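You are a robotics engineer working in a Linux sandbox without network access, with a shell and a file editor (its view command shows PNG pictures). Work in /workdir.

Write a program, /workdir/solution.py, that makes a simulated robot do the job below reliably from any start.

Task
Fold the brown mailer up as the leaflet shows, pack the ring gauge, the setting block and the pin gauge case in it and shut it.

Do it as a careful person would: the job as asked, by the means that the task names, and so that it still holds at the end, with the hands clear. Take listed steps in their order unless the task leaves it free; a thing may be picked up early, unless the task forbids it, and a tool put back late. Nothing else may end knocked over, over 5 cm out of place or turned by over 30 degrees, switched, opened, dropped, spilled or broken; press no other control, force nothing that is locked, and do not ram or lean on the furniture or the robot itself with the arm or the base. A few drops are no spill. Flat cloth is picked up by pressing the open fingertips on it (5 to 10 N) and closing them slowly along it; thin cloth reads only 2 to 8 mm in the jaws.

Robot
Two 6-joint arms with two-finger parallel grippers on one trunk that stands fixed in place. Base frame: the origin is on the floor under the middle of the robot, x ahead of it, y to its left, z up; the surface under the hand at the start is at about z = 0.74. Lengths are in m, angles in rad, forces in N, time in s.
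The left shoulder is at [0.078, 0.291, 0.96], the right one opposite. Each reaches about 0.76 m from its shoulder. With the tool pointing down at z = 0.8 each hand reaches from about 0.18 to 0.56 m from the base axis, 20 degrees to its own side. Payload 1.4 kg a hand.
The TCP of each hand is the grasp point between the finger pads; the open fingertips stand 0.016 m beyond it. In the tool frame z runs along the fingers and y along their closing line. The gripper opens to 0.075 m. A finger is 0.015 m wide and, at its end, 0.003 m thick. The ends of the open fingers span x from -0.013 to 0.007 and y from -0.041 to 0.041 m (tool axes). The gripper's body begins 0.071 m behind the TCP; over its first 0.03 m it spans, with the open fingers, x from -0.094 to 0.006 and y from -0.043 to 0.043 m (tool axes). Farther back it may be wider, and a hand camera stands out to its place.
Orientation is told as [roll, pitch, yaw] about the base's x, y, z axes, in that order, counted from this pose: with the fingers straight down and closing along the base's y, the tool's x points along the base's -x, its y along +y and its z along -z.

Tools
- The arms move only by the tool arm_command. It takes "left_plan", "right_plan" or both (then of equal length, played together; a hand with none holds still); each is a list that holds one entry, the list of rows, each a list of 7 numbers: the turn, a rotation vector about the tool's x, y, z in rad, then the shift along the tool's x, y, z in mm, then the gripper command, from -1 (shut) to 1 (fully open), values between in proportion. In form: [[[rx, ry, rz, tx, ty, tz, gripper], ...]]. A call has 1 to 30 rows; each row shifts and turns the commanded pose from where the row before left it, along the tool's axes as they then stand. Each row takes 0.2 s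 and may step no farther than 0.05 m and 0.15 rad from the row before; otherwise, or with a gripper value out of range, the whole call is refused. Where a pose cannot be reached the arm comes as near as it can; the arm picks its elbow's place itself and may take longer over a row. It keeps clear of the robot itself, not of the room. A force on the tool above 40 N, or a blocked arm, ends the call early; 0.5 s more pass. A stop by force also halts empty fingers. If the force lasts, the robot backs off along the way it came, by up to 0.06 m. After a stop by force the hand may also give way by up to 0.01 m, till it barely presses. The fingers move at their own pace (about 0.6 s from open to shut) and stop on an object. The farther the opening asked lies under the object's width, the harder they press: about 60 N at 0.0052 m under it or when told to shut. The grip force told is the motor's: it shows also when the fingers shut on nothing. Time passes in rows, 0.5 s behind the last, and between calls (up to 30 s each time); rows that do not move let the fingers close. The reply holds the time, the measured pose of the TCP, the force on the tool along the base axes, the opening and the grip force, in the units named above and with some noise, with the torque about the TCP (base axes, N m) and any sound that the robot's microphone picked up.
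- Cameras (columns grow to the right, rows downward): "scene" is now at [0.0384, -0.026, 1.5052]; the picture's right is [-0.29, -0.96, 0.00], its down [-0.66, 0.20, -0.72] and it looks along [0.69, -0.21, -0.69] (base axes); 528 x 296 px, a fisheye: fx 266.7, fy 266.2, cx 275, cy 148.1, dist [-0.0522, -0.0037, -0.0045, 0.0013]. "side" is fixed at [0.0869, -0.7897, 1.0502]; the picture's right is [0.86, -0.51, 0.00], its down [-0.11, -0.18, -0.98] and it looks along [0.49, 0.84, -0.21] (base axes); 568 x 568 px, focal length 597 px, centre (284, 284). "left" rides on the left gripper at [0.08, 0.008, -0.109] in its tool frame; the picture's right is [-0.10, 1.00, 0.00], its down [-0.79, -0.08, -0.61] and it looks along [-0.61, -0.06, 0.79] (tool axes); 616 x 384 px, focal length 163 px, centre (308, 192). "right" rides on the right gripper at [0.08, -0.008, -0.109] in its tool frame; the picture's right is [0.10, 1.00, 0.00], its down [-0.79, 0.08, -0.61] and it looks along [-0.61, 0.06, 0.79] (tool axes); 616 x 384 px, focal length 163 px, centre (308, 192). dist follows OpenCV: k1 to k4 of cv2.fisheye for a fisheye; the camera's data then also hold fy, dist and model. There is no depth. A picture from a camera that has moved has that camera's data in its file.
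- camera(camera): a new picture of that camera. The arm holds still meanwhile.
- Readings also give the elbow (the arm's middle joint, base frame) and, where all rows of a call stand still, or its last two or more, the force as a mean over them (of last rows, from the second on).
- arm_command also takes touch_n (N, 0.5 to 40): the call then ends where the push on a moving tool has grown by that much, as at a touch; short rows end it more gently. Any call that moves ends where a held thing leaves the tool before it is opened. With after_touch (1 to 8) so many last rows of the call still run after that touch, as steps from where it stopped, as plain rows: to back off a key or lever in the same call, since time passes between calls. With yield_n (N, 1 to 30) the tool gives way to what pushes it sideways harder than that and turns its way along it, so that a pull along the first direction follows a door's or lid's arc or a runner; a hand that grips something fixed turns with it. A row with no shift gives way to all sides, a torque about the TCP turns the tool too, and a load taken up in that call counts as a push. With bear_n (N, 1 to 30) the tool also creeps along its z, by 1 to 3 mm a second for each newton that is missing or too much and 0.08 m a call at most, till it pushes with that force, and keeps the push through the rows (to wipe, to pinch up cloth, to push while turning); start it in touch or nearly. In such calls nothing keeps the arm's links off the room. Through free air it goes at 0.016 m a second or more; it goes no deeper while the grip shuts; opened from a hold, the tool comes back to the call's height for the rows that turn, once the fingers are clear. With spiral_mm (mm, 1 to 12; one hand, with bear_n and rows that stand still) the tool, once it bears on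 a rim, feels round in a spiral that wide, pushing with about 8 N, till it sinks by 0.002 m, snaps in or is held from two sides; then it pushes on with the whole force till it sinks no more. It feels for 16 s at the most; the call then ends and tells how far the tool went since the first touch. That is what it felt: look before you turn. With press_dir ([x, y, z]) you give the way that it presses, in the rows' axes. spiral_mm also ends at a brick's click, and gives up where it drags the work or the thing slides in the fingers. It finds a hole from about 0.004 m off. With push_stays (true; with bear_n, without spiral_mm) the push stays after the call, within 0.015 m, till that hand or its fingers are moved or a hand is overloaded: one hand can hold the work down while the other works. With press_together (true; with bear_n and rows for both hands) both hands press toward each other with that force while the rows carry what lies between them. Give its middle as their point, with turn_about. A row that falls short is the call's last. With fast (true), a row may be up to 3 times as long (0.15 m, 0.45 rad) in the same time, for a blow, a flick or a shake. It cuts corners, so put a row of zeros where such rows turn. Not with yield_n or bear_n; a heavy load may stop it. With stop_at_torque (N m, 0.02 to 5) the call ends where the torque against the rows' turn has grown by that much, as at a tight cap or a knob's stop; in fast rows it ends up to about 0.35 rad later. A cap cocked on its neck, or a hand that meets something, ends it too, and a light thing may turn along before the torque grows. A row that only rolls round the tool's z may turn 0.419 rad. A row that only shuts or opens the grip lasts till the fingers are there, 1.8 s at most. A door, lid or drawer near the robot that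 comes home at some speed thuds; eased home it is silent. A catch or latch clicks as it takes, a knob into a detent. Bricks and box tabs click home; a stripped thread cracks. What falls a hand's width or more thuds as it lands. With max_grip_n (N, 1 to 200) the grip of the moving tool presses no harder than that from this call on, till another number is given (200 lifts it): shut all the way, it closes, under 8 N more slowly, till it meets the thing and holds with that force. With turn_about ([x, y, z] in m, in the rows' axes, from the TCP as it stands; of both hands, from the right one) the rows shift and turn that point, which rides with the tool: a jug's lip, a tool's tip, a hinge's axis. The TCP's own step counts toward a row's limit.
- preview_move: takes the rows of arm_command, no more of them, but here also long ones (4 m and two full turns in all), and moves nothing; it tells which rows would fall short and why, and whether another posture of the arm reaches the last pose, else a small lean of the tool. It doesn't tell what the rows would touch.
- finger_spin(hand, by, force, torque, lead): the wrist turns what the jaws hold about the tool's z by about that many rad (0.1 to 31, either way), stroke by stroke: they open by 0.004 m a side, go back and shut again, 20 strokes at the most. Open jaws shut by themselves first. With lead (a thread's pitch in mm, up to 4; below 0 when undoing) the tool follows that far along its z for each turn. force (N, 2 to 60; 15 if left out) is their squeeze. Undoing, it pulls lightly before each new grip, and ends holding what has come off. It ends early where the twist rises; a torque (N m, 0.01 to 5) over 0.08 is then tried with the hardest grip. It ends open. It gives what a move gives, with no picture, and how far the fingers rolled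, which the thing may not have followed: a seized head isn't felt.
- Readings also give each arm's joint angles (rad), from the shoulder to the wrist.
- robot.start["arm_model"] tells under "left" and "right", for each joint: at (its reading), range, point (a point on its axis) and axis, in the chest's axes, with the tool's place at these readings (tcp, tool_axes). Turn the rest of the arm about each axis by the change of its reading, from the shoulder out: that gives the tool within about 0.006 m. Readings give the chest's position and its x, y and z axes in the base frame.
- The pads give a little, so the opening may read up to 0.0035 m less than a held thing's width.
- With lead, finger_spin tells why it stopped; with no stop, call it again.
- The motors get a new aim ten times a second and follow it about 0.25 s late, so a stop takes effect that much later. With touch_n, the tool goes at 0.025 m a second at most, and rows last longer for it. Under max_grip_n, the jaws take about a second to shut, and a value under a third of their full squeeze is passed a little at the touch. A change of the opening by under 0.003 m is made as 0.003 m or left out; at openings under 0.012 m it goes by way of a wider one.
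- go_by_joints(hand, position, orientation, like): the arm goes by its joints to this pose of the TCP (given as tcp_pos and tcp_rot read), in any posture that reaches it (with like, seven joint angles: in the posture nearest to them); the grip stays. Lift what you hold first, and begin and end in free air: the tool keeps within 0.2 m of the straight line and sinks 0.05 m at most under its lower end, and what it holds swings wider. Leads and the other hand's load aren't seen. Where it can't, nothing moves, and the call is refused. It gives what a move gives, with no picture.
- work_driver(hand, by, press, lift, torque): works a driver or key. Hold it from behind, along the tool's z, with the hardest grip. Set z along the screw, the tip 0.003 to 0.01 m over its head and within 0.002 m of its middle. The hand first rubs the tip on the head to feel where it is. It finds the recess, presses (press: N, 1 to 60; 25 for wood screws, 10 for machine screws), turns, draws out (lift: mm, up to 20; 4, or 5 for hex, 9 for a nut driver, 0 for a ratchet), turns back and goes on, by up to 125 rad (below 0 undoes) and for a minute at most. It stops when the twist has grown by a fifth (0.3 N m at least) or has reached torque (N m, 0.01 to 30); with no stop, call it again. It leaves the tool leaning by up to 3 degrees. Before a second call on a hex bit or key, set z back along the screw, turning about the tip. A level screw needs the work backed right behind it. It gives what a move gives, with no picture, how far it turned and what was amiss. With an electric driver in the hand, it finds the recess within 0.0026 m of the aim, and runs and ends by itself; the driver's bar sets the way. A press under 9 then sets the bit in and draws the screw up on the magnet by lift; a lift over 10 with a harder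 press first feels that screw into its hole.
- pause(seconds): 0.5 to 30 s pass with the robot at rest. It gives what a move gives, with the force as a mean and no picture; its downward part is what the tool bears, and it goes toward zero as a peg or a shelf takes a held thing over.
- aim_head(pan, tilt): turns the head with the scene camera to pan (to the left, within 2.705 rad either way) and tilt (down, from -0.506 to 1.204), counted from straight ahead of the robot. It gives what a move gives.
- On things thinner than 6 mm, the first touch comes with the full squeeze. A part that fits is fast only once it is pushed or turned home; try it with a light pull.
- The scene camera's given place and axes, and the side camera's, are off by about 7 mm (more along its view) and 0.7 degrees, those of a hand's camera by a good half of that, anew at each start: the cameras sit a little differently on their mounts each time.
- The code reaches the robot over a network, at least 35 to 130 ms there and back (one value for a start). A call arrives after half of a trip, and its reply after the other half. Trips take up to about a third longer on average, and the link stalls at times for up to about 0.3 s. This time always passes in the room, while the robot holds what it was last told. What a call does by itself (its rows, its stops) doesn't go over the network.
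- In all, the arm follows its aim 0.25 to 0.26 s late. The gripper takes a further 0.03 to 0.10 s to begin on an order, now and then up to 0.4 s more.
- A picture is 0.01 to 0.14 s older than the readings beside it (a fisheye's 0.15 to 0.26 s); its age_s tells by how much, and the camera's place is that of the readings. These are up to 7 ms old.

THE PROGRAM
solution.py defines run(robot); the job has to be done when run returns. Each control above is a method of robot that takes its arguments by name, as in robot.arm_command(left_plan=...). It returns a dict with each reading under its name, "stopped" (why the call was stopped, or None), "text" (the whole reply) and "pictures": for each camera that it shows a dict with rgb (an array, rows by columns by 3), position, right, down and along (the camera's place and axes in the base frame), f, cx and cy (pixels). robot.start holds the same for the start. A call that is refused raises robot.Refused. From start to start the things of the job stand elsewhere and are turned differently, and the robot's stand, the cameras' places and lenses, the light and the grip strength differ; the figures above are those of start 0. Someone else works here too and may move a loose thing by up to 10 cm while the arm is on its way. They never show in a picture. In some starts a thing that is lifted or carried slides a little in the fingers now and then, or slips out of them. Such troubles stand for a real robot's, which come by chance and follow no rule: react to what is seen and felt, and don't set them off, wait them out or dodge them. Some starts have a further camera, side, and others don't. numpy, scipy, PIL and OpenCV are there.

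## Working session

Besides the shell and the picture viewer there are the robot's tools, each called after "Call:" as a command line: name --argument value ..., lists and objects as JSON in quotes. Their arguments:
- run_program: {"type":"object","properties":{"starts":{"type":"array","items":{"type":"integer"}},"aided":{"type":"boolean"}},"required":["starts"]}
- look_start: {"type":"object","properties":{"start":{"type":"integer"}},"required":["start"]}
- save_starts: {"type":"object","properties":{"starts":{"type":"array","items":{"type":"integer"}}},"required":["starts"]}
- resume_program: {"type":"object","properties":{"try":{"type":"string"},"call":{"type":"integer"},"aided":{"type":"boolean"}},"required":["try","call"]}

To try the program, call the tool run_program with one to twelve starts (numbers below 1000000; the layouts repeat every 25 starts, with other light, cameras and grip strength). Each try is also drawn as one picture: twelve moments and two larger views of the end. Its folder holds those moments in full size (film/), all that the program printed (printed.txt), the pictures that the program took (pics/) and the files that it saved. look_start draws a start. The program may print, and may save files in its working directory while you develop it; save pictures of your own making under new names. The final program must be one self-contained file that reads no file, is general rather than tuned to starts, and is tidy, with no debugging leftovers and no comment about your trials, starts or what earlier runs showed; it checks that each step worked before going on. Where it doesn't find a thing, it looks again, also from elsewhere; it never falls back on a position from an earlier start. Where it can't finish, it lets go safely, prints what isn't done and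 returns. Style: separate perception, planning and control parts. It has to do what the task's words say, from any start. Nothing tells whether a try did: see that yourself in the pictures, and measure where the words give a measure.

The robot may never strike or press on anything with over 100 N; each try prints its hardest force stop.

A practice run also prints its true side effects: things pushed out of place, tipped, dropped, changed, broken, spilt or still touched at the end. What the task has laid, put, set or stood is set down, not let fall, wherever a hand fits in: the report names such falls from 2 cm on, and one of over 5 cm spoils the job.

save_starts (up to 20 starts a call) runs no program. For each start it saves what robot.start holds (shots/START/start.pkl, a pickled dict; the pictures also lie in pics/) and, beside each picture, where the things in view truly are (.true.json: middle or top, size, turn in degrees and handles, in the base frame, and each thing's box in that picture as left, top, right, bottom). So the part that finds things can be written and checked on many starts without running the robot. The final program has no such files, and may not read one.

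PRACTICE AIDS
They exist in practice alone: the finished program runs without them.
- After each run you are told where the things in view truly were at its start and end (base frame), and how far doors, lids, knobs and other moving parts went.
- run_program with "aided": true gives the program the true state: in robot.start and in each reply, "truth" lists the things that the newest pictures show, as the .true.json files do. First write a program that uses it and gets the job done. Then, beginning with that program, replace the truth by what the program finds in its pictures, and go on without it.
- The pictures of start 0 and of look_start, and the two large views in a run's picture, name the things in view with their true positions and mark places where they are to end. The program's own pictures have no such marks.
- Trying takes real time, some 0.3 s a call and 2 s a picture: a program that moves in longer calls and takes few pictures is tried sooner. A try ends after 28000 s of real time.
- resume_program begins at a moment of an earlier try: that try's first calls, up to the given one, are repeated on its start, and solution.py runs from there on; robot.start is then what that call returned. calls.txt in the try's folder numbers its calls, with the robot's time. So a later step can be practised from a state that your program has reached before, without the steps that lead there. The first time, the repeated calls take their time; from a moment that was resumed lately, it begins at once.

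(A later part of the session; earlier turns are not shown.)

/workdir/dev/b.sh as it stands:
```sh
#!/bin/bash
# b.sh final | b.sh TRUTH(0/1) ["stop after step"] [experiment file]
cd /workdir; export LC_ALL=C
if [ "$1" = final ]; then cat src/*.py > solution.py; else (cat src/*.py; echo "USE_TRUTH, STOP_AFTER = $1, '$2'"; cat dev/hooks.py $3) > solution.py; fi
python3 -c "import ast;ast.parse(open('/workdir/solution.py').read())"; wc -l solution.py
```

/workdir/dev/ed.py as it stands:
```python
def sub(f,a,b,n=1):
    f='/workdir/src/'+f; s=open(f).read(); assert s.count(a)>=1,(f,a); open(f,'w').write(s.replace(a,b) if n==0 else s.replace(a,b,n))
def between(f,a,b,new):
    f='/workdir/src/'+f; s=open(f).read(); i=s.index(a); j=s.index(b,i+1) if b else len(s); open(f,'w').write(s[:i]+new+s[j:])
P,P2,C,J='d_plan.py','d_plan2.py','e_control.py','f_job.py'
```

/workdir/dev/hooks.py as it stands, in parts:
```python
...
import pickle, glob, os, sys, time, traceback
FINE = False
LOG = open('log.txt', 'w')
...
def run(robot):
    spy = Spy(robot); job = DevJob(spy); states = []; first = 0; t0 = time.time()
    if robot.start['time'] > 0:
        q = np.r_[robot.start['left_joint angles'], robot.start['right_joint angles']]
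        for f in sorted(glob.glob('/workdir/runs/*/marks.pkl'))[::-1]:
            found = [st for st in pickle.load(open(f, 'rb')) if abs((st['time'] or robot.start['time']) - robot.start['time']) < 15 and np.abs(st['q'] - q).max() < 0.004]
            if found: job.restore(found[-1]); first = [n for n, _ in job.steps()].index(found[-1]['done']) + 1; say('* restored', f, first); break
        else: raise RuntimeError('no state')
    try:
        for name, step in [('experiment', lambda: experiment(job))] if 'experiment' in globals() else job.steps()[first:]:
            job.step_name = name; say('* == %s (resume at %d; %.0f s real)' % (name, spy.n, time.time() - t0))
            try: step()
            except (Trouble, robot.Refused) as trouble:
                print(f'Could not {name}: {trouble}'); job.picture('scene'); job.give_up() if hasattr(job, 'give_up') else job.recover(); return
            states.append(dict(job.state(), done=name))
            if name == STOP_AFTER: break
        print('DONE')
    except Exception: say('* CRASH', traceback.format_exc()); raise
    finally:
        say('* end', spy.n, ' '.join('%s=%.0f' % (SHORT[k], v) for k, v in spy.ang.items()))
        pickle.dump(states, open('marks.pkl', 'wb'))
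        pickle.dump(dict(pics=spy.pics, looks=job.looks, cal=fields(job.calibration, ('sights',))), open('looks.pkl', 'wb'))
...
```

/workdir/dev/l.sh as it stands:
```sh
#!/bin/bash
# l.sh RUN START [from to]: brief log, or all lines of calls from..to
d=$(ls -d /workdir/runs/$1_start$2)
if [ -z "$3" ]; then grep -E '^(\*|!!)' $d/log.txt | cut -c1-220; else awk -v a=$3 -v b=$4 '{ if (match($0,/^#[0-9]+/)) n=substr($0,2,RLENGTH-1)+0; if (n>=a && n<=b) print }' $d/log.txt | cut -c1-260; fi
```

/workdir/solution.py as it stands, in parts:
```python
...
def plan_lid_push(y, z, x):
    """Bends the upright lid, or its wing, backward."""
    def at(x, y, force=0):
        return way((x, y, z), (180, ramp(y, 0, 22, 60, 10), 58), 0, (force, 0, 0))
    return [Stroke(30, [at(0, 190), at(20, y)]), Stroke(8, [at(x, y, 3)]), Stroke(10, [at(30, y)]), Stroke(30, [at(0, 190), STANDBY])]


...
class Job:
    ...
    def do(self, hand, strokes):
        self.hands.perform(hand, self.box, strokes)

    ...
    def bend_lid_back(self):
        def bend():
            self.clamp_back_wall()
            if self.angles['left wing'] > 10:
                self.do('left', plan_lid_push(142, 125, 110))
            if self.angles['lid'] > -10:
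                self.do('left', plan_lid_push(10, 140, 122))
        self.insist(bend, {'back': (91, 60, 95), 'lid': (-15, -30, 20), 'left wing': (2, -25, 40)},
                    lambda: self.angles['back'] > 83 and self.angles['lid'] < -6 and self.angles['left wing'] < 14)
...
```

Call:
resume_program --try "117_start49" --call 422 --aided true

```text
start 49: the program ran to its end; ended at 998 s after 48 calls; force stops 0; side effects: mailer lid is still touched; mailer left dust is still touched; picture: runs/121_start49/film.png
truly, at the start (base frame, m): brown mailer middle [0.438, -0.043, 0.741], turned -122.0 degrees; ring gauge middle [0.644, 0.222, 0.748], turned 23.0 degrees; brown mailer inside top [0.442, -0.046, 0.743], turned -122.0 degrees; setting block middle [0.509, 0.366, 0.748], turned -125.0 degrees; pin gauge case middle [0.51, -0.505, 0.748], turned 159.0 degrees; brown mailer right front ear middle [0.289, -0.1, 0.741], turned to -0.0 degrees (shut 90.0, open 0.0); brown mailer right outer wall middle [0.364, -0.162, 0.741], turned to -0.0 degrees (shut 90.0, open 0.0); brown mailer right wall top middle [0.343, -0.196, 0.741], turned to 0.0 degrees (shut 90.0, open 0.0); brown mailer right inner wall middle [0.322, -0.229, 0.741], turned to 0.0 degrees (shut 90.0, open 0.0); brown mailer front wall middle [0.355, 0.008, 0.741], turned to 0.0 degrees (shut 90.0, open 0.0); brown mailer right back ear middle [0.452, -0.203, 0.741], turned to 0.0 degrees (shut 90.0, open 0.0); brown mailer back wall middle [0.521, -0.096, 0.741], turned to -0.0 degrees (shut 90.0, open 0.0); brown mailer right lid wing middle [0.54, -0.248, 0.741], turned to 0.0 degrees (shut 90.0, open 0.0); brown mailer left front ear middle [0.424, 0.116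, 0.741], turned to -0.0 degrees (shut 90.0, open 0.0); brown mailer left outer wall middle [0.512, 0.075, 0.741], turned to 0.0 degrees (shut 90.0, open 0.0); brown mailer lid middle [0.603, -0.147, 0.741], turned to -0.0 degrees (shut 90.0, open 0.0)
truly, at the end (base frame, m): brown mailer middle [0.373, -0.003, 0.741], turned -89.0 degrees; ring gauge middle [0.365, 0.045, 0.751], turned 27.0 degrees; brown mailer inside top [0.377, -0.002, 0.743], turned -89.0 degrees; setting block middle [0.372, -0.005, 0.751], turned -179.0 degrees; pin gauge case middle [0.372, -0.052, 0.751], turned -178.0 degrees; brown mailer left lid wing middle [0.444, 0.063, 0.873], turned to 172.0 degrees (shut 90.0, open 0.0); brown mailer left wall top middle [0.371, 0.098, 0.815], turned to 83.9 degrees (shut 90.0, open 0.0); brown mailer lid middle [0.449, -0.002, 0.872], turned to -15.9 degrees (shut 90.0, open 0.0); brown mailer left back ear middle [0.405, 0.098, 0.776], turned to 89.6 degrees (shut 90.0, open 0.0); brown mailer left inner wall middle [0.371, 0.094, 0.779], turned to 95.6 degrees (shut 90.0, open 0.0); brown mailer left outer wall middle [0.371, 0.101, 0.778], turned to 89.7 degrees (shut 90.0, open 0.0); brown mailer back wall middle [0.434, -0.002, 0.778], turned to 90.8 degrees (shut 90.0, open 0.0); brown mailer left front ear middle [0.337, 0.097, 0.777], turned to 89.6 degrees (shut 90.0, open 0.0); brown mailer right lid wing middle [0.45, -0.121, 0.872], turned to 0.1 degrees (shut 90.0, open 0.0); brown mailer tuck flap middle [0.47, -0.001, 0.963], turned to 4.5 degrees (shut 90.0, open 0.0); brown mailer front wall middle [0.311, -0.003, 0.778], turned to 89.5 degrees (shut 90.0, open 0.0)
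truly, parts that move: brown mailer right front ear turns from 90 (shut) to 0 (open) degrees: -0 at the start, -18.9 to 172 on the way, 89.5 at the end; brown mailer right outer wall turns from 90 (shut) to 0 (open) degrees: -0 at the start, -3.5 to 90.3 on the way, 89.6 at the end; brown mailer right wall top turns from 90 (shut) to 0 (open) degrees: 0 at the start, -0.8 to 99.9 on the way, 92.7 at the end; brown mailer right inner wall turns from 90 (shut) to 0 (open) degrees: 0 at the start, 0 to 105.3 on the way, 86.6 at the end; brown mailer front wall turns from 90 (shut) to 0 (open) degrees: 0 at the start, 0 to 144.7 on the way, 89.5 at the end; brown mailer right back ear turns from 90 (shut) to 0 (open) degrees: 0 at the start, -26.3 to 172 on the way, 89.6 at the end; brown mailer back wall turns from 90 (shut) to 0 (open) degrees: -0 at the start, -0 to 146.9 on the way, 90.8 at the end; brown mailer right lid wing turns from 90 (shut) to 0 (open) degrees: 0 at the start, -6.8 to 9.1 on the way, 0.1 at the end
Trying again: a move fell short: out of reach, approached as far as the arm can: row 10 (row 10: the arm would meet the robot's body; short by 0.004 m and 0.07 rad)
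DONE
```

```bash
cd /workdir; cat runs/121_start49/log.txt | cut -c1-200; dev/b.sh 0 "bend the lid out of the way"; sed -i "s/index(found\[-1\]\['done'\])/index(RENAMED.get(found[-1]['done'], found[-1]['done']))/" dev/hooks.py; sed -i "s/^FINE = False/FINE = False; RENAMED = {'fold the right ears in': 'fold the ears in'}/" dev/hooks.py;  dev/b.sh 0 "bend the lid out of the way"
```

```text
* restored /workdir/runs/117_start49/marks.pkl 14
* == experiment (resume at 422; 0 s real)
* look #423 2s box (385 4 -1) err(-2 2 0)
#424 | l11 (-20 100 110) e(-1 1 -3) F(-4 4 -1) w40
#425 | l10 (5 100 26) e(-3 1 -2) F(0 0 2) w19
#426 | l9 (5 100 26) e(-5 0 -4) F(0 0 12) w9   >> Li=95
#427 | l4 (5 100 26) e(-3 2 -3) F(-4 1 4) w9
#428 | l14 (5 100 26) e(-2 1 -2) F(2 -2 -3) w9   >> box=(352 9 23) setting=(352 7 3 -158 0) ring=(327 51 3 48 0) pin=(371 -36 3 -157 0)
#429 | l5 (5 100 28) e(-3 6 -1) F(0 1 -1) w34   >> Lt=84
#430 | l9 (-20 98 105) e(21 7 -75) F(1 0 -1) w34 a(1 3 0)
!! #430 ["left hand out of reach, approached as far as the arm can: row 1 (row 1: the arm would meet the robot's body; short by 0.006 m and 0.017 rad)"]
!! refused go_by_joints it found no way there; nothing moved
#433 | l9 (-20 98 105) e(1 0 6) F(1 1 -2) w34
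#434 | l16 (0 240 120) e(-14 -22 5) F(1 -1 1) w55 a(-1 2 38)
!! #434 ["left hand out of reach, approached as far as the arm can: row 10 (row 10: the arm would meet the robot's body; short by 0.004 m and 0.07 rad"]
* PRINT Trying again: a move fell short: out of reach, approached as far as the arm can: row 10 (row 10: the arm would meet the robot's body; short by 0.004 m and 0.07 rad)
#437 | l3 (-14 217 126) e(0 0 -1) F(0 0 0) w75
#438 | l11 (98 219 120) e(1 0 -3) F(-5 -1 -1) w72
#439 | r2 (-129 -332 266) e(0 0 0) F(-2 0 -1) w11
#440 | r13 (-98 -219 120) e(-1 1 -3) F(-1 0 3) w70
* look #441 1s box (352 9 23) err(-1 2 0)
#442 | r12 (-20 -100 110) e(-3 -1 -2) F(-3 -4 0) w40
#443 | r10 (5 -100 26) e(-1 -3 -2) F(1 0 2) w20
#444 | r9 (5 -100 26) e(-4 -3 -4) F(1 1 15) w9   >> box=(352 10 23) setting=(352 8 3 -158 0) ring=(327 52 3 48 0) pin=(370 -36 3 -157 0)
#445 | r4 (5 -100 26) e(-2 -2 -3) F(-1 -1 6) w9
#446 | r8 (5 -100 26) e(-3 1 -3) F(2 1 -3) w9   >> box=(373 3 1) setting=(372 0 3 -180 0) ring=(364 50 3 26 0) pin=(373 -47 3 -179 0)
#447 | r5 (5 -100 28) e(-5 -1 -2) F(0 0 -2) w34   >> Rt=93 Ri=87 box=(372 2 1)
#448 | r9 (-20 -98 105) e(0 2 1) F(1 0 -1) w34
#449 | r16 (0 -240 120) e(0 0 -2) F(0 -1 0) w71
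* look #450 1s box (372 2 1) err(-1 2 0)
* look #451 2s box (372 2 1) err(-1 2 0)
#452 | l1 (0 240 120) e(2 -1 -3) F(-5 0 0) w72 | r1 (0 -240 120) e(-2 1 -2) F(-3 0 0) w71
* look #455 3s box (372 2 1) err(0 1 1) Lid=-17/-20? T=-10/0?
#456 | r10 (128 -130 244) e(1 2 2) F(4 0 2) w73
#457 | r7 (128 -58 222) e(-1 1 5) F(0 0 2) w73
#458 | r15 (89 -58 222) e(-3 -2 -1) F(1 0 10) w2   >> Lid=-10 T=11 box=(374 3 2) setting=(374 0 3 -179 0) ring=(365 49 3 27 0) pin=(375 -47 3 -178 0)
* look #461 3s box (374 3 2) err(0 1 -1) Lid=-7/-10 T=16/11
#462 | l11 (107 136 102) e(2 -2 -3) F(-2 -1 0) w23   >> B=90
#463 | l3 (87 136 107) e(0 -2 -3) F(4 1 -1) w23
#464 | l29 (69 60 112) e(-3 5 0) F(-4 5 1) w5 | r29 (88 -57 222) e(1 -3 -2) F(1 0 7) w2   >> F=90 B=91 Lid=-14 Li=96 Lw=172 T=16 box=(374 1 1) setting=(374 -1 3 -180 0) ring=(366 48 3 26 0) pin=(375 -
#465 | l5 (69 60 112) e(-3 5 -4) F(-1 7 15) w5   >> Lid=-15 T=17
#466 | r6 (89 -58 222) e(3 -2 -2) F(2 0 1) w30   >> T=5 box=(374 1 2) ring=(366 48 3 27 0) pin=(375 -48 3 -178 0)
#467 | r11 (86 -190 224) e(-1 1 1) F(4 0 0) w75   >> Lid=-16 T=4 box=(375 1 2) setting=(374 -2 3 -179 0) ring=(366 47 3 27 0) pin=(375 -49 3 -178 0)
#468 pic scene   >> box=(375 0 2)
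* look #470 4s box (375 0 2) err(-3 4 -1) Lid=-16/-16 T=16/4
* PRINT DONE
* end 470 F=90 B=91 Lid=-16 Lfe=90 Lo=90 Rfe=90 Rbe=90 Ro=90 Rt=93 Ri=87 Rw=0 Lt=84 Li=96 Lbe=90 Lw=172 T=4
2117 solution.py
2117 solution.py
```

Call:
resume_program --try "117_start42" --call 231 --aided true

```text
start 42: the program ran to its end; ended at 789 s after 144 calls; force stops 0; side effects: mailer is still touched; mailer right front ear is still touched; mailer right back ear is still touched; mailer right side is still touched; picture: runs/122_start42/film.png
truly, at the start (base frame, m): brown mailer middle [0.283, -0.013, 0.741], turned -114.0 degrees; ring gauge middle [0.468, 0.212, 0.748], turned 99.0 degrees; brown mailer inside top [0.286, -0.015, 0.743], turned -114.0 degrees; setting block middle [0.477, 0.145, 0.748], turned 6.0 degrees; pin gauge case middle [0.487, -0.472, 0.748], turned 177.0 degrees; brown mailer right back ear middle [0.318, -0.169, 0.741], turned to 0.0 degrees (shut 90.0, open 0.0); brown mailer right lid wing middle [0.411, -0.202, 0.741], turned to 0.0 degrees (shut 90.0, open 0.0); brown mailer back wall middle [0.372, -0.054, 0.741], turned to -0.0 degrees (shut 90.0, open 0.0); brown mailer lid middle [0.46, -0.093, 0.741], turned to -0.0 degrees (shut 90.0, open 0.0); brown mailer right outer wall middle [0.225, -0.141, 0.741], turned to -0.0 degrees (shut 90.0, open 0.0); brown mailer right wall top middle [0.209, -0.177, 0.741], turned to 0.0 degrees (shut 90.0, open 0.0); brown mailer left front ear middle [0.247, 0.143, 0.741], turned to -0.0 degrees (shut 90.0, open 0.0); brown mailer front wall middle [0.193, 0.027, 0.741], turned to 0.0 degrees (shut 90.0, open 0.0); brown mailer left outer wall middle [0.34, 0.114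, 0.741], turned to 0.0 degrees (shut 90.0, open 0.0); brown mailer right inner wall middle [0.193, -0.213, 0.741], turned to 0.0 degrees (shut 90.0, open 0.0); brown mailer left wall top middle [0.356, 0.151, 0.741], turned to 0.0 degrees (shut 90.0, open 0.0)
truly, at the end (base frame, m): brown mailer middle [0.373, -0.001, 0.741], turned -91.0 degrees; ring gauge middle [0.36, 0.369, 0.748], turned 111.0 degrees; brown mailer inside top [0.377, -0.001, 0.743], turned -91.0 degrees; pin gauge case middle [0.487, -0.472, 0.748], turned 177.0 degrees; brown mailer right back ear middle [0.405, -0.102, 0.776], turned to 88.8 degrees (shut 90.0, open 0.0); brown mailer right front ear middle [0.336, -0.101, 0.779], turned to 88.7 degrees (shut 90.0, open 0.0); brown mailer right outer wall middle [0.372, -0.141, 0.742], turned to 0.1 degrees (shut 90.0, open 0.0); brown mailer right wall top middle [0.371, -0.181, 0.742], turned to -0.4 degrees (shut 90.0, open 0.0); brown mailer back wall middle [0.433, -0.002, 0.778], turned to 92.2 degrees (shut 90.0, open 0.0); brown mailer right inner wall middle [0.371, -0.22, 0.742], turned to 0.4 degrees (shut 90.0, open 0.0); brown mailer front wall middle [0.309, -0.001, 0.778], turned to 85.8 degrees (shut 90.0, open 0.0); brown mailer right lid wing middle [0.437, -0.121, 0.874], turned to 0.7 degrees (shut 90.0, open 0.0); brown mailer left inner wall middle [0.375, 0.218, 0.742], turned to 0.7 degrees (shut 90.0, open 0.0); brown mailer left lid wing middle [0.438, 0.118, 0.874], turned to 4.2 degrees (shut 90.0, open 0.0); brown mailer left wall top middle [0.375, 0.179, 0.742], turned to -0.8 degrees (shut 90.0, open 0.0); brown mailer lid middle [0.439, -0.002, 0.874], turned to -8.7 degrees (shut 90.0, open 0.0)
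truly, parts that move: brown mailer right back ear turns from 90 (shut) to 0 (open) degrees: 0 at the start, -12.8 to 172 on the way, 88.8 at the end; brown mailer right lid wing turns from 90 (shut) to 0 (open) degrees: 0 at the start, -1 to 12.8 on the way, 0.7 at the end; brown mailer back wall turns from 90 (shut) to 0 (open) degrees: -0 at the start, -0 to 92.2 on the way, 92.2 at the end; brown mailer lid turns from 90 (shut) to 0 (open) degrees: -0 at the start, -29.1 to 5 on the way, -8.7 at the end; brown mailer right outer wall turns from 90 (shut) to 0 (open) degrees: -0 at the start, -0 to 0.5 on the way, 0.1 at the end; brown mailer right wall top turns from 90 (shut) to 0 (open) degrees: 0 at the start, -0.8 to 0 on the way, -0.4 at the end; brown mailer left front ear turns from 90 (shut) to 0 (open) degrees: -0 at the start, -5.5 to 172 on the way, 93.1 at the end; brown mailer front wall turns from 90 (shut) to 0 (open) degrees: 0 at the start, 0 to 92.2 on the way, 85.8 at the end
DONE
```

```bash
cd /workdir; dev/l.sh 122 42
```

```text
* restored /workdir/runs/117_start42/marks.pkl 5
* == fold the ears in (resume at 231; 0 s real)
* look #234 2s box (375 -2 1) err(0 3 0) Lbe=0/-13 Lw=39/29 Rbe=0/-13
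* look #247 4s box (375 -2 1) err(-1 1 0) B=61/64? Lbe=0/-12 Lw=39/29 Rbe=92/92
* look #258 4s box (375 -3 1) err(-1 2 0) F=69/68? Lbe=0/-12 Lw=39/29 Rfe=95/94
* look #277 5s box (374 -3 1) err(2 3 0) F=85/86 B=89/92 Lbe=0/-12? Lw=39/29
* look #288 4s box (376 -3 0) err(1 3 0) B=82/82 Lid=-14/-13? Lbe=0/-12? Lw=3/4
* look #294 3s box (376 -3 0) err(1 2 0) F=83/86? B=82/82? Lid=-14/-13? Lbe=0/-12
* look #315 5s box (376 -3 0) err(1 1 0) F=85/86 B=96/92 Lbe=0/-12?
* look #318 6s box (376 -3 0) err(1 1 0) B=96/92 Lid=-14/-8 Lbe=0/-12? Lw=2/4
* look #324 3s box (375 -1 0) err(1 1 0) F=83/86? B=89/84? Lid=-19/-9? Lbe=0/-12
* look #337 4s box (375 0 0) err(1 2 0) B=58/49? Lid=-19/-9? Lbe=91/93
* look #348 3s box (375 0 0) err(1 2 0) F=70/71? Lid=-19/-9? Lfe=96/93
* == stand the back wall upright (resume at 348; 574 s real)
* look #351 1s box (376 1 0) err(1 1 0) Lid=-19/-9?
* look #372 3s box (375 0 -1) err(1 0 0) F=86/86 B=98/92 Lid=-19/-9
* == bend the lid out of the way (resume at 372; 672 s real)
* look #375 5s box (375 0 -1) err(1 0 1) B=96/92 Lid=-15/-9 Lw=4/4
* PRINT DONE
* end 375 F=86 B=92 Lid=-9 Lfe=93 Lo=0 Lt=-1 Rbe=89 Ro=0 Rt=-0 Ri=0 Rw=1 T=0 Li=1 Lbe=93 Lw=4 Rfe=89
```

```bash
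cd /workdir; PYTHONPATH=dev python3 - <<'EOF'
from ed import *
sub(J, """            if self.angles['lid'] > -10:
                self.do('left', plan_lid_push(10, 140, 122))
""", """            self.do('left', plan_lid_push(10, 140, 122))
""")
EOF
dev/b.sh 0; cp solution.py dev/dev_123.py; dev/l.sh 117 56 437 470
```

```text
2116 solution.py
#438 | r26 (-9 0 137) e(1 0 11) F(2 0 4) w46   >> B=91 Lt=80 Lid=31 Lw=87 T=113
#439 | r8 (-9 0 137) e(-3 1 9) F(1 0 1) w38   >> Lid=38 Lw=88 T=112 box=(389 5 2) setting=(386 0 3 -175 0) ring=(385 54 3 92 0) pin=(387 -48 3 5 0)
!! #439 ['stopped in row 3 (right hand): the held thing left the tool; the commanded pose is now the measured one']
#442 | r9 (-9 0 137) e(-1 -1 9) F(-3 -4 4) w37   >> Lid=37
#443 | r21 (-28 0 96) e(-5 1 -1) F(-2 -1 4) w39   >> Lid=72 Lw=89 T=108 box=(393 7 2) setting=(389 1 3 -175 0) ring=(389 55 3 92 0) pin=(390 -47 3 5 0)
#444 | r3 (-32 0 94) e(-3 0 -2) F(0 0 2) w54   >> Lid=70 T=104 box=(394 7 2) pin=(390 -46 3 5 0)
#445 | r14 (-50 0 70) e(-8 -7 -5) F(-5 -3 12) w74   >> F=89 Lid=92 T=88 pin=(390 -47 3 5 0)
#446 | r12 (-32 0 117) e(-1 0 0) F(2 2 -2) w75
#447 | r11 (0 -240 120) e(-2 -1 -3) F(-2 0 1) w70   >> Li=99
* look #450 4s box (394 7 2) err(-3 -2 1) Lid=97/92? T=110/88? Lt=90/80 Li=90/99 Rw=121/97
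* PRINT DONE
* end 450 F=89 B=91 Lfe=90 Lo=90 Lt=80 Li=99 Rfe=90 Rbe=90 Ro=90 Rt=92 Ri=87 Lbe=90 Rw=97 Lid=92 Lw=89 T=88
```

Call:
run_program --starts '[25,26,27,53,54,43,67,73,74,30,32,62]' --aided true

```text
start 25: the program ran to its end; ended at 1118 s after 552 calls; force stops 0; side effects: none; picture: runs/123_start25/film.png
truly, at the start (base frame, m): brown mailer middle [0.406, -0.031, 0.741], turned -68.0 degrees; ring gauge middle [0.526, 0.323, 0.748], turned -11.0 degrees; brown mailer inside top [0.409, -0.029, 0.743], turned -68.0 degrees; setting block middle [0.338, 0.318, 0.748], turned -43.0 degrees; pin gauge case middle [0.623, -0.305, 0.748], turned 59.0 degrees; brown mailer front wall middle [0.315, -0.067, 0.741], turned to 0.0 degrees (shut 90.0, open 0.0); brown mailer left inner wall middle [0.323, 0.172, 0.741], turned to 0.0 degrees (shut 90.0, open 0.0); brown mailer left wall top middle [0.338, 0.136, 0.741], turned to 0.0 degrees (shut 90.0, open 0.0); brown mailer right front ear middle [0.364, -0.185, 0.741], turned to -0.0 degrees (shut 90.0, open 0.0); brown mailer left outer wall middle [0.353, 0.099, 0.741], turned to 0.0 degrees (shut 90.0, open 0.0); brown mailer left back ear middle [0.447, 0.124, 0.741], turned to 0.0 degrees (shut 90.0, open 0.0); brown mailer right outer wall middle [0.458, -0.16, 0.741], turned to -0.0 degrees (shut 90.0, open 0.0); brown mailer left front ear middle [0.268, 0.051, 0.741], turned to -0.0 degrees (shut 90.0, open 0.0); brown mailer right wall top middle [0.474, -0.197, 0.741], turned to 0.0 degrees (shut 90.0, open 0.0); brown mailer left lid wing middle [0.541, 0.154, 0.741], turned to 0.0 degrees (shut 90.0, open 0.0); brown mailer back wall middle [0.496, 0.007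, 0.741], turned to -0.0 degrees (shut 90.0, open 0.0)
truly, at the end (base frame, m): brown mailer middle [0.385, 0.003, 0.741], turned -86.0 degrees; ring gauge middle [0.375, 0.048, 0.751], turned -6.0 degrees; brown mailer inside top [0.389, 0.004, 0.743], turned -86.0 degrees; setting block middle [0.392, 0.0, 0.751], turned 0.0 degrees; brown mailer right wall top middle [0.391, -0.097, 0.815], turned to 89.5 degrees (shut 90.0, open 0.0); brown mailer left wall top middle [0.379, 0.103, 0.814], turned to 90.9 degrees (shut 90.0, open 0.0); brown mailer right outer wall middle [0.391, -0.1, 0.778], turned to 89.6 degrees (shut 90.0, open 0.0); brown mailer left outer wall middle [0.378, 0.107, 0.778], turned to 89.6 degrees (shut 90.0, open 0.0); brown mailer right lid wing middle [0.389, -0.087, 0.792], turned to 93.2 degrees (shut 90.0, open 0.0); brown mailer left lid wing middle [0.378, 0.095, 0.792], turned to 89.3 degrees (shut 90.0, open 0.0); brown mailer right inner wall middle [0.391, -0.093, 0.779], turned to 89.9 degrees (shut 90.0, open 0.0); brown mailer right back ear middle [0.424, -0.094, 0.776], turned to 89.6 degrees (shut 90.0, open 0.0); brown mailer right front ear middle [0.357, -0.099, 0.777], turned to 89.5 degrees (shut 90.0, open 0.0); brown mailer left inner wall middle [0.379, 0.1, 0.778], turned to 88.5 degrees (shut 90.0, open 0.0); brown mailer left back ear middle [0.412, 0.105, 0.776], turned to 89.6 degrees (shut 90.0, open 0.0); brown mailer left front ear middle [0.344, 0.101, 0.777], turned to 89.6 degrees (shut 90.0, open 0.0)
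truly, parts that move: brown mailer front wall turns from 90 (shut) to 0 (open) degrees: 0 at the start, 0 to 144.5 on the way, 89.4 at the end; brown mailer left inner wall turns from 90 (shut) to 0 (open) degrees: 0 at the start, -0.1 to 111.9 on the way, 88.5 at the end; brown mailer left wall top turns from 90 (shut) to 0 (open) degrees: 0 at the start, -0.7 to 92.3 on the way, 90.9 at the end; brown mailer right front ear turns from 90 (shut) to 0 (open) degrees: -0 at the start, -18.3 to 172 on the way, 89.5 at the end; brown mailer left outer wall turns from 90 (shut) to 0 (open) degrees: 0 at the start, -0.7 to 90.5 on the way, 89.6 at the end; brown mailer left back ear turns from 90 (shut) to 0 (open) degrees: 0 at the start, -26.6 to 172 on the way, 89.6 at the end; brown mailer right outer wall turns from 90 (shut) to 0 (open) degrees: -0 at the start, -3.9 to 90.4 on the way, 89.6 at the end; brown mailer left front ear turns from 90 (shut) to 0 (open) degrees: -0 at the start, -18.3 to 172 on the way, 89.6 at the end
DONE

start 26: the program ran to its end; ended at 1081 s after 527 calls; force stops 0; side effects: none; picture: runs/123_start26/film.png
truly, at the start (base frame, m): brown mailer middle [0.306, 0.0, 0.741], turned -108.0 degrees; ring gauge middle [0.392, 0.327, 0.748], turned -48.0 degrees; brown mailer inside top [0.309, -0.001, 0.743], turned -108.0 degrees; setting block middle [0.501, 0.241, 0.748], turned -22.0 degrees; pin gauge case middle [0.315, -0.308, 0.748], turned 179.0 degrees; brown mailer right outer wall middle [0.262, -0.132, 0.741], turned to -0.0 degrees (shut 90.0, open 0.0); brown mailer right back ear middle [0.357, -0.151, 0.741], turned to 0.0 degrees (shut 90.0, open 0.0); brown mailer right wall top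 middle [0.249, -0.17, 0.741], turned to 0.0 degrees (shut 90.0, open 0.0); brown mailer left inner wall middle [0.374, 0.208, 0.741], turned to 0.0 degrees (shut 90.0, open 0.0); brown mailer left wall top middle [0.362, 0.171, 0.741], turned to 0.0 degrees (shut 90.0, open 0.0); brown mailer back wall middle [0.399, -0.03, 0.741], turned to -0.0 degrees (shut 90.0, open 0.0); brown mailer left outer wall middle [0.35, 0.133, 0.741], turned to 0.0 degrees (shut 90.0, open 0.0); brown mailer right inner wall middle [0.237, -0.208, 0.741], turned to 0.0 degrees (shut 90.0, open 0.0); brown mailer left front ear middle [0.254, 0.152, 0.741], turned to -0.0 degrees (shut 90.0, open 0.0); brown mailer right front ear middle [0.174, -0.09, 0.741], turned to -0.0 degrees (shut 90.0, open 0.0); brown mailer right lid wing middle [0.453, -0.174, 0.741], turned to 0.0 degrees (shut 90.0, open 0.0)
truly, at the end (base frame, m): brown mailer middle [0.385, 0.005, 0.741], turned -86.0 degrees; ring gauge middle [0.379, 0.053, 0.751], turned -35.0 degrees; brown mailer inside top [0.389, 0.006, 0.743], turned -86.0 degrees; setting block middle [0.378, 0.001, 0.751], turned 4.0 degrees; pin gauge case middle [0.39, -0.044, 0.751], turned -175.0 degrees; brown mailer right wall top middle [0.391, -0.095, 0.815], turned to 89.6 degrees (shut 90.0, open 0.0); brown mailer left wall top middle [0.378, 0.105, 0.814], turned to 92.1 degrees (shut 90.0, open 0.0); brown mailer right outer wall middle [0.391, -0.098, 0.778], turned to 89.6 degrees (shut 90.0, open 0.0); brown mailer left outer wall middle [0.378, 0.109, 0.778], turned to 89.6 degrees (shut 90.0, open 0.0); brown mailer right inner wall middle [0.391, -0.091, 0.779], turned to 89.9 degrees (shut 90.0, open 0.0); brown mailer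 right back ear middle [0.424, -0.092, 0.776], turned to 89.6 degrees (shut 90.0, open 0.0); brown mailer right lid wing middle [0.392, -0.084, 0.785], turned to 95.3 degrees (shut 90.0, open 0.0); brown mailer left front ear middle [0.344, 0.103, 0.777], turned to 89.6 degrees (shut 90.0, open 0.0); brown mailer left inner wall middle [0.378, 0.102, 0.778], turned to 87.3 degrees (shut 90.0, open 0.0); brown mailer left lid wing middle [0.38, 0.098, 0.785], turned to 89.3 degrees (shut 90.0, open 0.0); brown mailer left back ear middle [0.411, 0.107, 0.776], turned to 89.6 degrees (shut 90.0, open 0.0)
truly, parts that move: brown mailer right outer wall turns from 90 (shut) to 0 (open) degrees: -0 at the start, -2 to 90.4 on the way, 89.6 at the end; brown mailer right back ear turns from 90 (shut) to 0 (open) degrees: 0 at the start, -27.8 to 172 on the way, 89.6 at the end; brown mailer right wall top turns from 90 (shut) to 0 (open) degrees: 0 at the start, -0.9 to 92.5 on the way, 89.6 at the end; brown mailer left inner wall turns from 90 (shut) to 0 (open) degrees: 0 at the start, 0 to 110.6 on the way, 87.3 at the end; brown mailer left wall top turns from 90 (shut) to 0 (open) degrees: 0 at the start, -0.8 to 93.9 on the way, 92.1 at the end; brown mailer back wall turns from 90 (shut) to 0 (open) degrees: -0 at the start, -0.1 to 147.7 on the way, 90.7 at the end; brown mailer left outer wall turns from 90 (shut) to 0 (open) degrees: 0 at the start, -0.5 to 90.5 on the way, 89.6 at the end; brown mailer right inner wall turns from 90 (shut) to 0 (open) degrees: 0 at the start, 0 to 125.7 on the way, 89.9 at the end
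DONE

start 27: the program ran to its end; ended at 1198 s after 574 calls; force stops 1, the hardest at 40 N; side effects: none; picture: runs/123_start27/film.png
truly, at the start (base frame, m): brown mailer middle [0.389, 0.031, 0.741], turned -88.0 degrees; ring gauge middle [0.727, 0.368, 0.748], turned -105.0 degrees; brown mailer inside top [0.393, 0.031, 0.743], turned -88.0 degrees; setting block middle [0.535, 0.274, 0.748], turned 149.0 degrees; pin gauge case middle [0.511, -0.377, 0.748], turned -105.0 degrees; brown mailer right front ear middle [0.297, -0.1, 0.741], turned to -0.0 degrees (shut 90.0, open 0.0); brown mailer right outer wall middle [0.394, -0.109, 0.741], turned to -0.0 degrees (shut 90.0, open 0.0); brown mailer right wall top middle [0.396, -0.149, 0.741], turned to 0.0 degrees (shut 90.0, open 0.0); brown mailer right inner wall middle [0.397, -0.188, 0.741], turned to 0.0 degrees (shut 90.0, open 0.0); brown mailer front wall middle [0.292, 0.027, 0.741], turned to 0.0 degrees (shut 90.0, open 0.0); brown mailer right back ear middle [0.49, -0.094, 0.741], turned to 0.0 degrees (shut 90.0, open 0.0); brown mailer back wall middle [0.488, 0.034, 0.741], turned to -0.0 degrees (shut 90.0, open 0.0); brown mailer left front ear middle [0.288, 0.155, 0.741], turned to -0.0 degrees (shut 90.0, open 0.0); brown mailer right lid wing middle [0.588, -0.082, 0.741], turned to 0.0 degrees (shut 90.0, open 0.0); brown mailer left inner wall middle [0.382, 0.25, 0.741], turned to 0.0 degrees (shut 90.0, open 0.0); brown mailer left outer wall middle [0.385, 0.171, 0.741], turned to 0.0 degrees (shut 90.0, open 0.0)
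truly, at the end (base frame, m): brown mailer middle [0.396, -0.028, 0.741], turned -89.0 degrees; ring gauge middle [0.386, 0.021, 0.751], turned -100.0 degrees; brown mailer inside top [0.4, -0.028, 0.743], turned -89.0 degrees; setting block middle [0.396, -0.031, 0.751], turned -180.0 degrees; pin gauge case middle [0.392, -0.078, 0.751], turned -176.0 degrees; brown mailer left wall top middle [0.395, 0.073, 0.814], turned to 91.0 degrees (shut 90.0, open 0.0); brown mailer right wall top middle [0.398, -0.128, 0.814], turned to 91.9 degrees (shut 90.0, open 0.0); brown mailer left outer wall middle [0.394, 0.076, 0.778], turned to 89.6 degrees (shut 90.0, open 0.0); brown mailer left inner wall middle [0.395, 0.069, 0.778], turned to 88.5 degrees (shut 90.0, open 0.0); brown mailer left lid wing middle [0.396, 0.065, 0.785], turned to 89.2 degrees (shut 90.0, open 0.0); brown mailer right outer wall middle [0.398, -0.131, 0.778], turned to 89.6 degrees (shut 90.0, open 0.0); brown mailer left back ear middle [0.428, 0.073, 0.776], turned to 89.6 degrees (shut 90.0, open 0.0); brown mailer right front ear middle [0.364, -0.128, 0.777], turned to 89.6 degrees (shut 90.0, open 0.0); brown mailer right inner wall middle [0.398, -0.124, 0.778], turned to 87.6 degrees (shut 90.0, open 0.0); brown mailer right lid wing middle [0.4, -0.117, 0.785], turned to 95.2 degrees (shut 90.0, open 0.0); brown mailer right back ear middle [0.432, -0.127, 0.776], turned to 89.6 degrees (shut 90.0, open 0.0)
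truly, parts that move: brown mailer right front ear turns from 90 (shut) to 0 (open) degrees: -0 at the start, -17 to 172 on the way, 89.6 at the end; brown mailer right outer wall turns from 90 (shut) to 0 (open) degrees: -0 at the start, -3.9 to 90.3 on the way, 89.6 at the end; brown mailer right wall top turns from 90 (shut) to 0 (open) degrees: 0 at the start, -1 to 99.8 on the way, 91.9 at the end; brown mailer right inner wall turns from 90 (shut) to 0 (open) degrees: 0 at the start, 0 to 106.4 on the way, 87.6 at the end; brown mailer front wall turns from 90 (shut) to 0 (open) degrees: 0 at the start, 0 to 144 on the way, 89.4 at the end; brown mailer right back ear turns from 90 (shut) to 0 (open) degrees: 0 at the start, -27.8 to 172 on the way, 89.6 at the end; brown mailer back wall turns from 90 (shut) to 0 (open) degrees: -0 at the start, -0 to 147.8 on the way, 90.7 at the end; brown mailer left front ear turns from 90 (shut) to 0 (open) degrees: -0 at the start, -17 to 172 on the way, 89.5 at the end
Trying again: a move fell short: stopped in row 7 (left hand): the force on the tool passed its limit at 40 N (the readings are from after the stop); the commanded pose is now the measured one
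DONE

start 53: the program ran to its end; ended at 1003 s after 472 calls; force stops 0; side effects: none; picture: runs/123_start53/film.png
truly, at the start (base frame, m): brown mailer middle [0.349, -0.005, 0.741], turned -98.0 degrees; ring gauge middle [0.485, 0.338, 0.748], turned -25.0 degrees; brown mailer inside top [0.353, -0.005, 0.743], turned -98.0 degrees; setting block middle [0.506, 0.159, 0.748], turned 115.0 degrees; pin gauge case middle [0.476, -0.406, 0.748], turned 40.0 degrees; brown mailer right front ear middle [0.235, -0.117, 0.741], turned to -0.0 degrees (shut 90.0, open 0.0); brown mailer front wall middle [0.252, 0.01, 0.741], turned to 0.0 degrees (shut 90.0, open 0.0); brown mailer right outer wall middle [0.329, -0.143, 0.741], turned to -0.0 degrees (shut 90.0, open 0.0); brown mailer right wall top middle [0.323, -0.182, 0.741], turned to 0.0 degrees (shut 90.0, open 0.0); brown mailer right inner wall middle [0.317, -0.221, 0.741], turned to 0.0 degrees (shut 90.0, open 0.0); brown mailer right back ear middle [0.426, -0.145, 0.741], turned to 0.0 degrees (shut 90.0, open 0.0); brown mailer back wall middle [0.446, -0.019, 0.741], turned to -0.0 degrees (shut 90.0, open 0.0); brown mailer left front ear middle [0.271, 0.136, 0.741], turned to -0.0 degrees (shut 90.0, open 0.0); brown mailer left outer wall middle [0.369, 0.134, 0.741], turned to 0.0 degrees (shut 90.0, open 0.0); brown mailer left back ear middle [0.463, 0.108, 0.741], turned to 0.0 degrees (shut 90.0, open 0.0); brown mailer left wall top middle [0.375, 0.173, 0.741], turned to 0.0 degrees (shut 90.0, open 0.0)
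truly, at the end (base frame, m): brown mailer middle [0.406, 0.005, 0.741], turned -94.0 degrees; ring gauge middle [0.405, 0.054, 0.751], turned -19.0 degrees; brown mailer inside top [0.41, 0.005, 0.743], turned -94.0 degrees; setting block middle [0.398, 0.004, 0.751], turned 175.0 degrees; pin gauge case middle [0.393, -0.046, 0.751], turned -5.0 degrees; brown mailer left wall top middle [0.413, 0.105, 0.814], turned to 91.6 degrees (shut 90.0, open 0.0); brown mailer right wall top middle [0.398, -0.095, 0.815], turned to 90.2 degrees (shut 90.0, open 0.0); brown mailer left outer wall middle [0.414, 0.108, 0.778], turned to 89.6 degrees (shut 90.0, open 0.0); brown mailer left inner wall middle [0.413, 0.101, 0.778], turned to 87.8 degrees (shut 90.0, open 0.0); brown mailer left front ear middle [0.379, 0.108, 0.777], turned to 89.6 degrees (shut 90.0, open 0.0); brown mailer left lid wing middle [0.414, 0.097, 0.785], turned to 89.2 degrees (shut 90.0, open 0.0); brown mailer left back ear middle [0.446, 0.103, 0.776], turned to 89.6 degrees (shut 90.0, open 0.0); brown mailer right outer wall middle [0.398, -0.098, 0.778], turned to 89.6 degrees (shut 90.0, open 0.0); brown mailer right front ear middle [0.364, -0.092, 0.777], turned to 89.6 degrees (shut 90.0, open 0.0); brown mailer right inner wall middle [0.399, -0.091, 0.779], turned to 89.3 degrees (shut 90.0, open 0.0); brown mailer right back ear middle [0.432, -0.097, 0.776], turned to 89.6 degrees (shut 90.0, open 0.0)
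truly, parts that move: brown mailer right front ear turns from 90 (shut) to 0 (open) degrees: -0 at the start, -18.2 to 172 on the way, 89.6 at the end; brown mailer front wall turns from 90 (shut) to 0 (open) degrees: 0 at the start, 0 to 144.4 on the way, 89.4 at the end; brown mailer right outer wall turns from 90 (shut) to 0 (open) degrees: -0 at the start, -3 to 90.3 on the way, 89.6 at the end; brown mailer right wall top turns from 90 (shut) to 0 (open) degrees: 0 at the start, -0.9 to 95.5 on the way, 90.2 at the end; brown mailer right inner wall turns from 90 (shut) to 0 (open) degrees: 0 at the start, 0 to 108.2 on the way, 89.3 at the end; brown mailer right back ear turns from 90 (shut) to 0 (open) degrees: 0 at the start, -27.8 to 172 on the way, 89.6 at the end; brown mailer back wall turns from 90 (shut) to 0 (open) degrees: -0 at the start, -0 to 147.5 on the way, 90.7 at the end; brown mailer left front ear turns from 90 (shut) to 0 (open) degrees: -0 at the start, -18.2 to 172 on the way, 89.6 at the end
DONE

start 54: the program ran to its end; ended at 997 s after 468 calls; force stops 0; side effects: none; picture: runs/123_start54/film.png
truly, at the start (base frame, m): brown mailer middle [0.376, -0.001, 0.741], turned -82.0 degrees; ring gauge middle [0.259, 0.26, 0.748], turned -92.0 degrees; brown mailer inside top [0.38, -0.001, 0.743], turned -82.0 degrees; setting block middle [0.438, 0.394, 0.748], turned 144.0 degrees; pin gauge case middle [0.447, -0.425, 0.748], turned -156.0 degrees; brown mailer left wall top middle [0.351, 0.177, 0.741], turned to 0.0 degrees (shut 90.0, open 0.0); brown mailer left inner wall middle [0.346, 0.216, 0.741], turned to 0.0 degrees (shut 90.0, open 0.0); brown mailer left outer wall middle [0.357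, 0.137, 0.741], turned to -0.0 degrees (shut 90.0, open 0.0); brown mailer left back ear middle [0.454, 0.138, 0.741], turned to 0.0 degrees (shut 90.0, open 0.0); brown mailer left front ear middle [0.263, 0.111, 0.741], turned to -0.0 degrees (shut 90.0, open 0.0); brown mailer left lid wing middle [0.552, 0.144, 0.742], turned to 0.0 degrees (shut 90.0, open 0.0); brown mailer back wall middle [0.473, 0.012, 0.741], turned to 0.0 degrees (shut 90.0, open 0.0); brown mailer front wall middle [0.279, -0.015, 0.741], turned to 0.0 degrees (shut 90.0, open 0.0); brown mailer lid middle [0.569, 0.026, 0.742], turned to 0.0 degrees (shut 90.0, open 0.0); brown mailer right inner wall middle [0.407, -0.218, 0.741], turned to 0.0 degrees (shut 90.0, open 0.0); brown mailer right wall top middle [0.401, -0.179, 0.741], turned to 0.0 degrees (shut 90.0, open 0.0)
truly, at the end (base frame, m): brown mailer middle [0.399, 0.003, 0.741], turned -90.0 degrees; ring gauge middle [0.394, 0.048, 0.751], turned -122.0 degrees; brown mailer inside top [0.403, 0.003, 0.743], turned -90.0 degrees; setting block middle [0.404, -0.001, 0.751], turned 178.0 degrees; pin gauge case middle [0.397, -0.048, 0.751], turned -178.0 degrees; brown mailer left wall top middle [0.398, 0.103, 0.814], turned to 90.6 degrees (shut 90.0, open 0.0); brown mailer right wall top middle [0.4, -0.097, 0.814], turned to 91.0 degrees (shut 90.0, open 0.0); brown mailer left outer wall middle [0.398, 0.107, 0.778], turned to 89.6 degrees (shut 90.0, open 0.0); brown mailer right outer wall middle [0.4, -0.1, 0.778], turned to 89.6 degrees (shut 90.0, open 0.0); brown mailer right front ear middle [0.366, -0.097, 0.777], turned to 89.6 degrees (shut 90.0, open 0.0); brown mailer left inner wall middle [0.398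, 0.099, 0.778], turned to 88.8 degrees (shut 90.0, open 0.0); brown mailer left front ear middle [0.364, 0.103, 0.777], turned to 89.6 degrees (shut 90.0, open 0.0); brown mailer left lid wing middle [0.4, 0.095, 0.785], turned to 89.2 degrees (shut 90.0, open 0.0); brown mailer right inner wall middle [0.4, -0.093, 0.778], turned to 88.4 degrees (shut 90.0, open 0.0); brown mailer left back ear middle [0.432, 0.103, 0.776], turned to 89.6 degrees (shut 90.0, open 0.0); brown mailer right lid wing middle [0.401, -0.086, 0.785], turned to 95.9 degrees (shut 90.0, open 0.0)
truly, parts that move: brown mailer left wall top turns from 90 (shut) to 0 (open) degrees: 0 at the start, -0.8 to 92.4 on the way, 90.6 at the end; brown mailer left inner wall turns from 90 (shut) to 0 (open) degrees: 0 at the start, 0 to 121.8 on the way, 88.8 at the end; brown mailer left outer wall turns from 90 (shut) to 0 (open) degrees: -0 at the start, -0.6 to 90.4 on the way, 89.6 at the end; brown mailer left back ear turns from 90 (shut) to 0 (open) degrees: 0 at the start, -27.2 to 172 on the way, 89.6 at the end; brown mailer left front ear turns from 90 (shut) to 0 (open) degrees: -0 at the start, -17.8 to 172 on the way, 89.6 at the end; brown mailer left lid wing turns from 90 (shut) to 0 (open) degrees: 0 at the start, -36.4 to 172 on the way, 89.2 at the end; brown mailer back wall turns from 90 (shut) to 0 (open) degrees: 0 at the start, 0 to 147.3 on the way, 90.7 at the end; brown mailer front wall turns from 90 (shut) to 0 (open) degrees: 0 at the start, 0 to 144.3 on the way, 89.4 at the end
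DONE

start 43: the program ran to its end; ended at 1040 s after 488 calls; force stops 0; side effects: none; picture: runs/123_start43/film.png
truly, at the start (base frame, m): brown mailer middle [0.253, 0.026, 0.741], turned -96.0 degrees; ring gauge middle [0.449, 0.208, 0.748], turned -2.0 degrees; brown mailer inside top [0.257, 0.026, 0.743], turned -96.0 degrees; setting block middle [0.383, 0.268, 0.748], turned 110.0 degrees; pin gauge case middle [0.441, -0.376, 0.748], turned 38.0 degrees; brown mailer right back ear middle [0.336, -0.111, 0.741], turned to 0.0 degrees (shut 90.0, open 0.0); brown mailer left back ear middle [0.363, 0.143, 0.741], turned to 0.0 degrees (shut 90.0, open 0.0); brown mailer right outer wall middle [0.239, -0.113, 0.741], turned to -0.0 degrees (shut 90.0, open 0.0); brown mailer left wall top middle [0.272, 0.205, 0.741], turned to 0.0 degrees (shut 90.0, open 0.0); brown mailer right wall top middle [0.234, -0.153, 0.741], turned to 0.0 degrees (shut 90.0, open 0.0); brown mailer left inner wall middle [0.276, 0.244, 0.741], turned to 0.0 degrees (shut 90.0, open 0.0); brown mailer left outer wall middle [0.268, 0.165, 0.741], turned to 0.0 degrees (shut 90.0, open 0.0); brown mailer right inner wall middle [0.23, -0.192, 0.741], turned to 0.0 degrees (shut 90.0, open 0.0); brown mailer right lid wing middle [0.434, -0.113, 0.741], turned to 0.0 degrees (shut 90.0, open 0.0); brown mailer left lid wing middle [0.459, 0.124, 0.741], turned to 0.0 degrees (shut 90.0, open 0.0); brown mailer back wall middle [0.351, 0.016, 0.741], turned to -0.0 degrees (shut 90.0, open 0.0)
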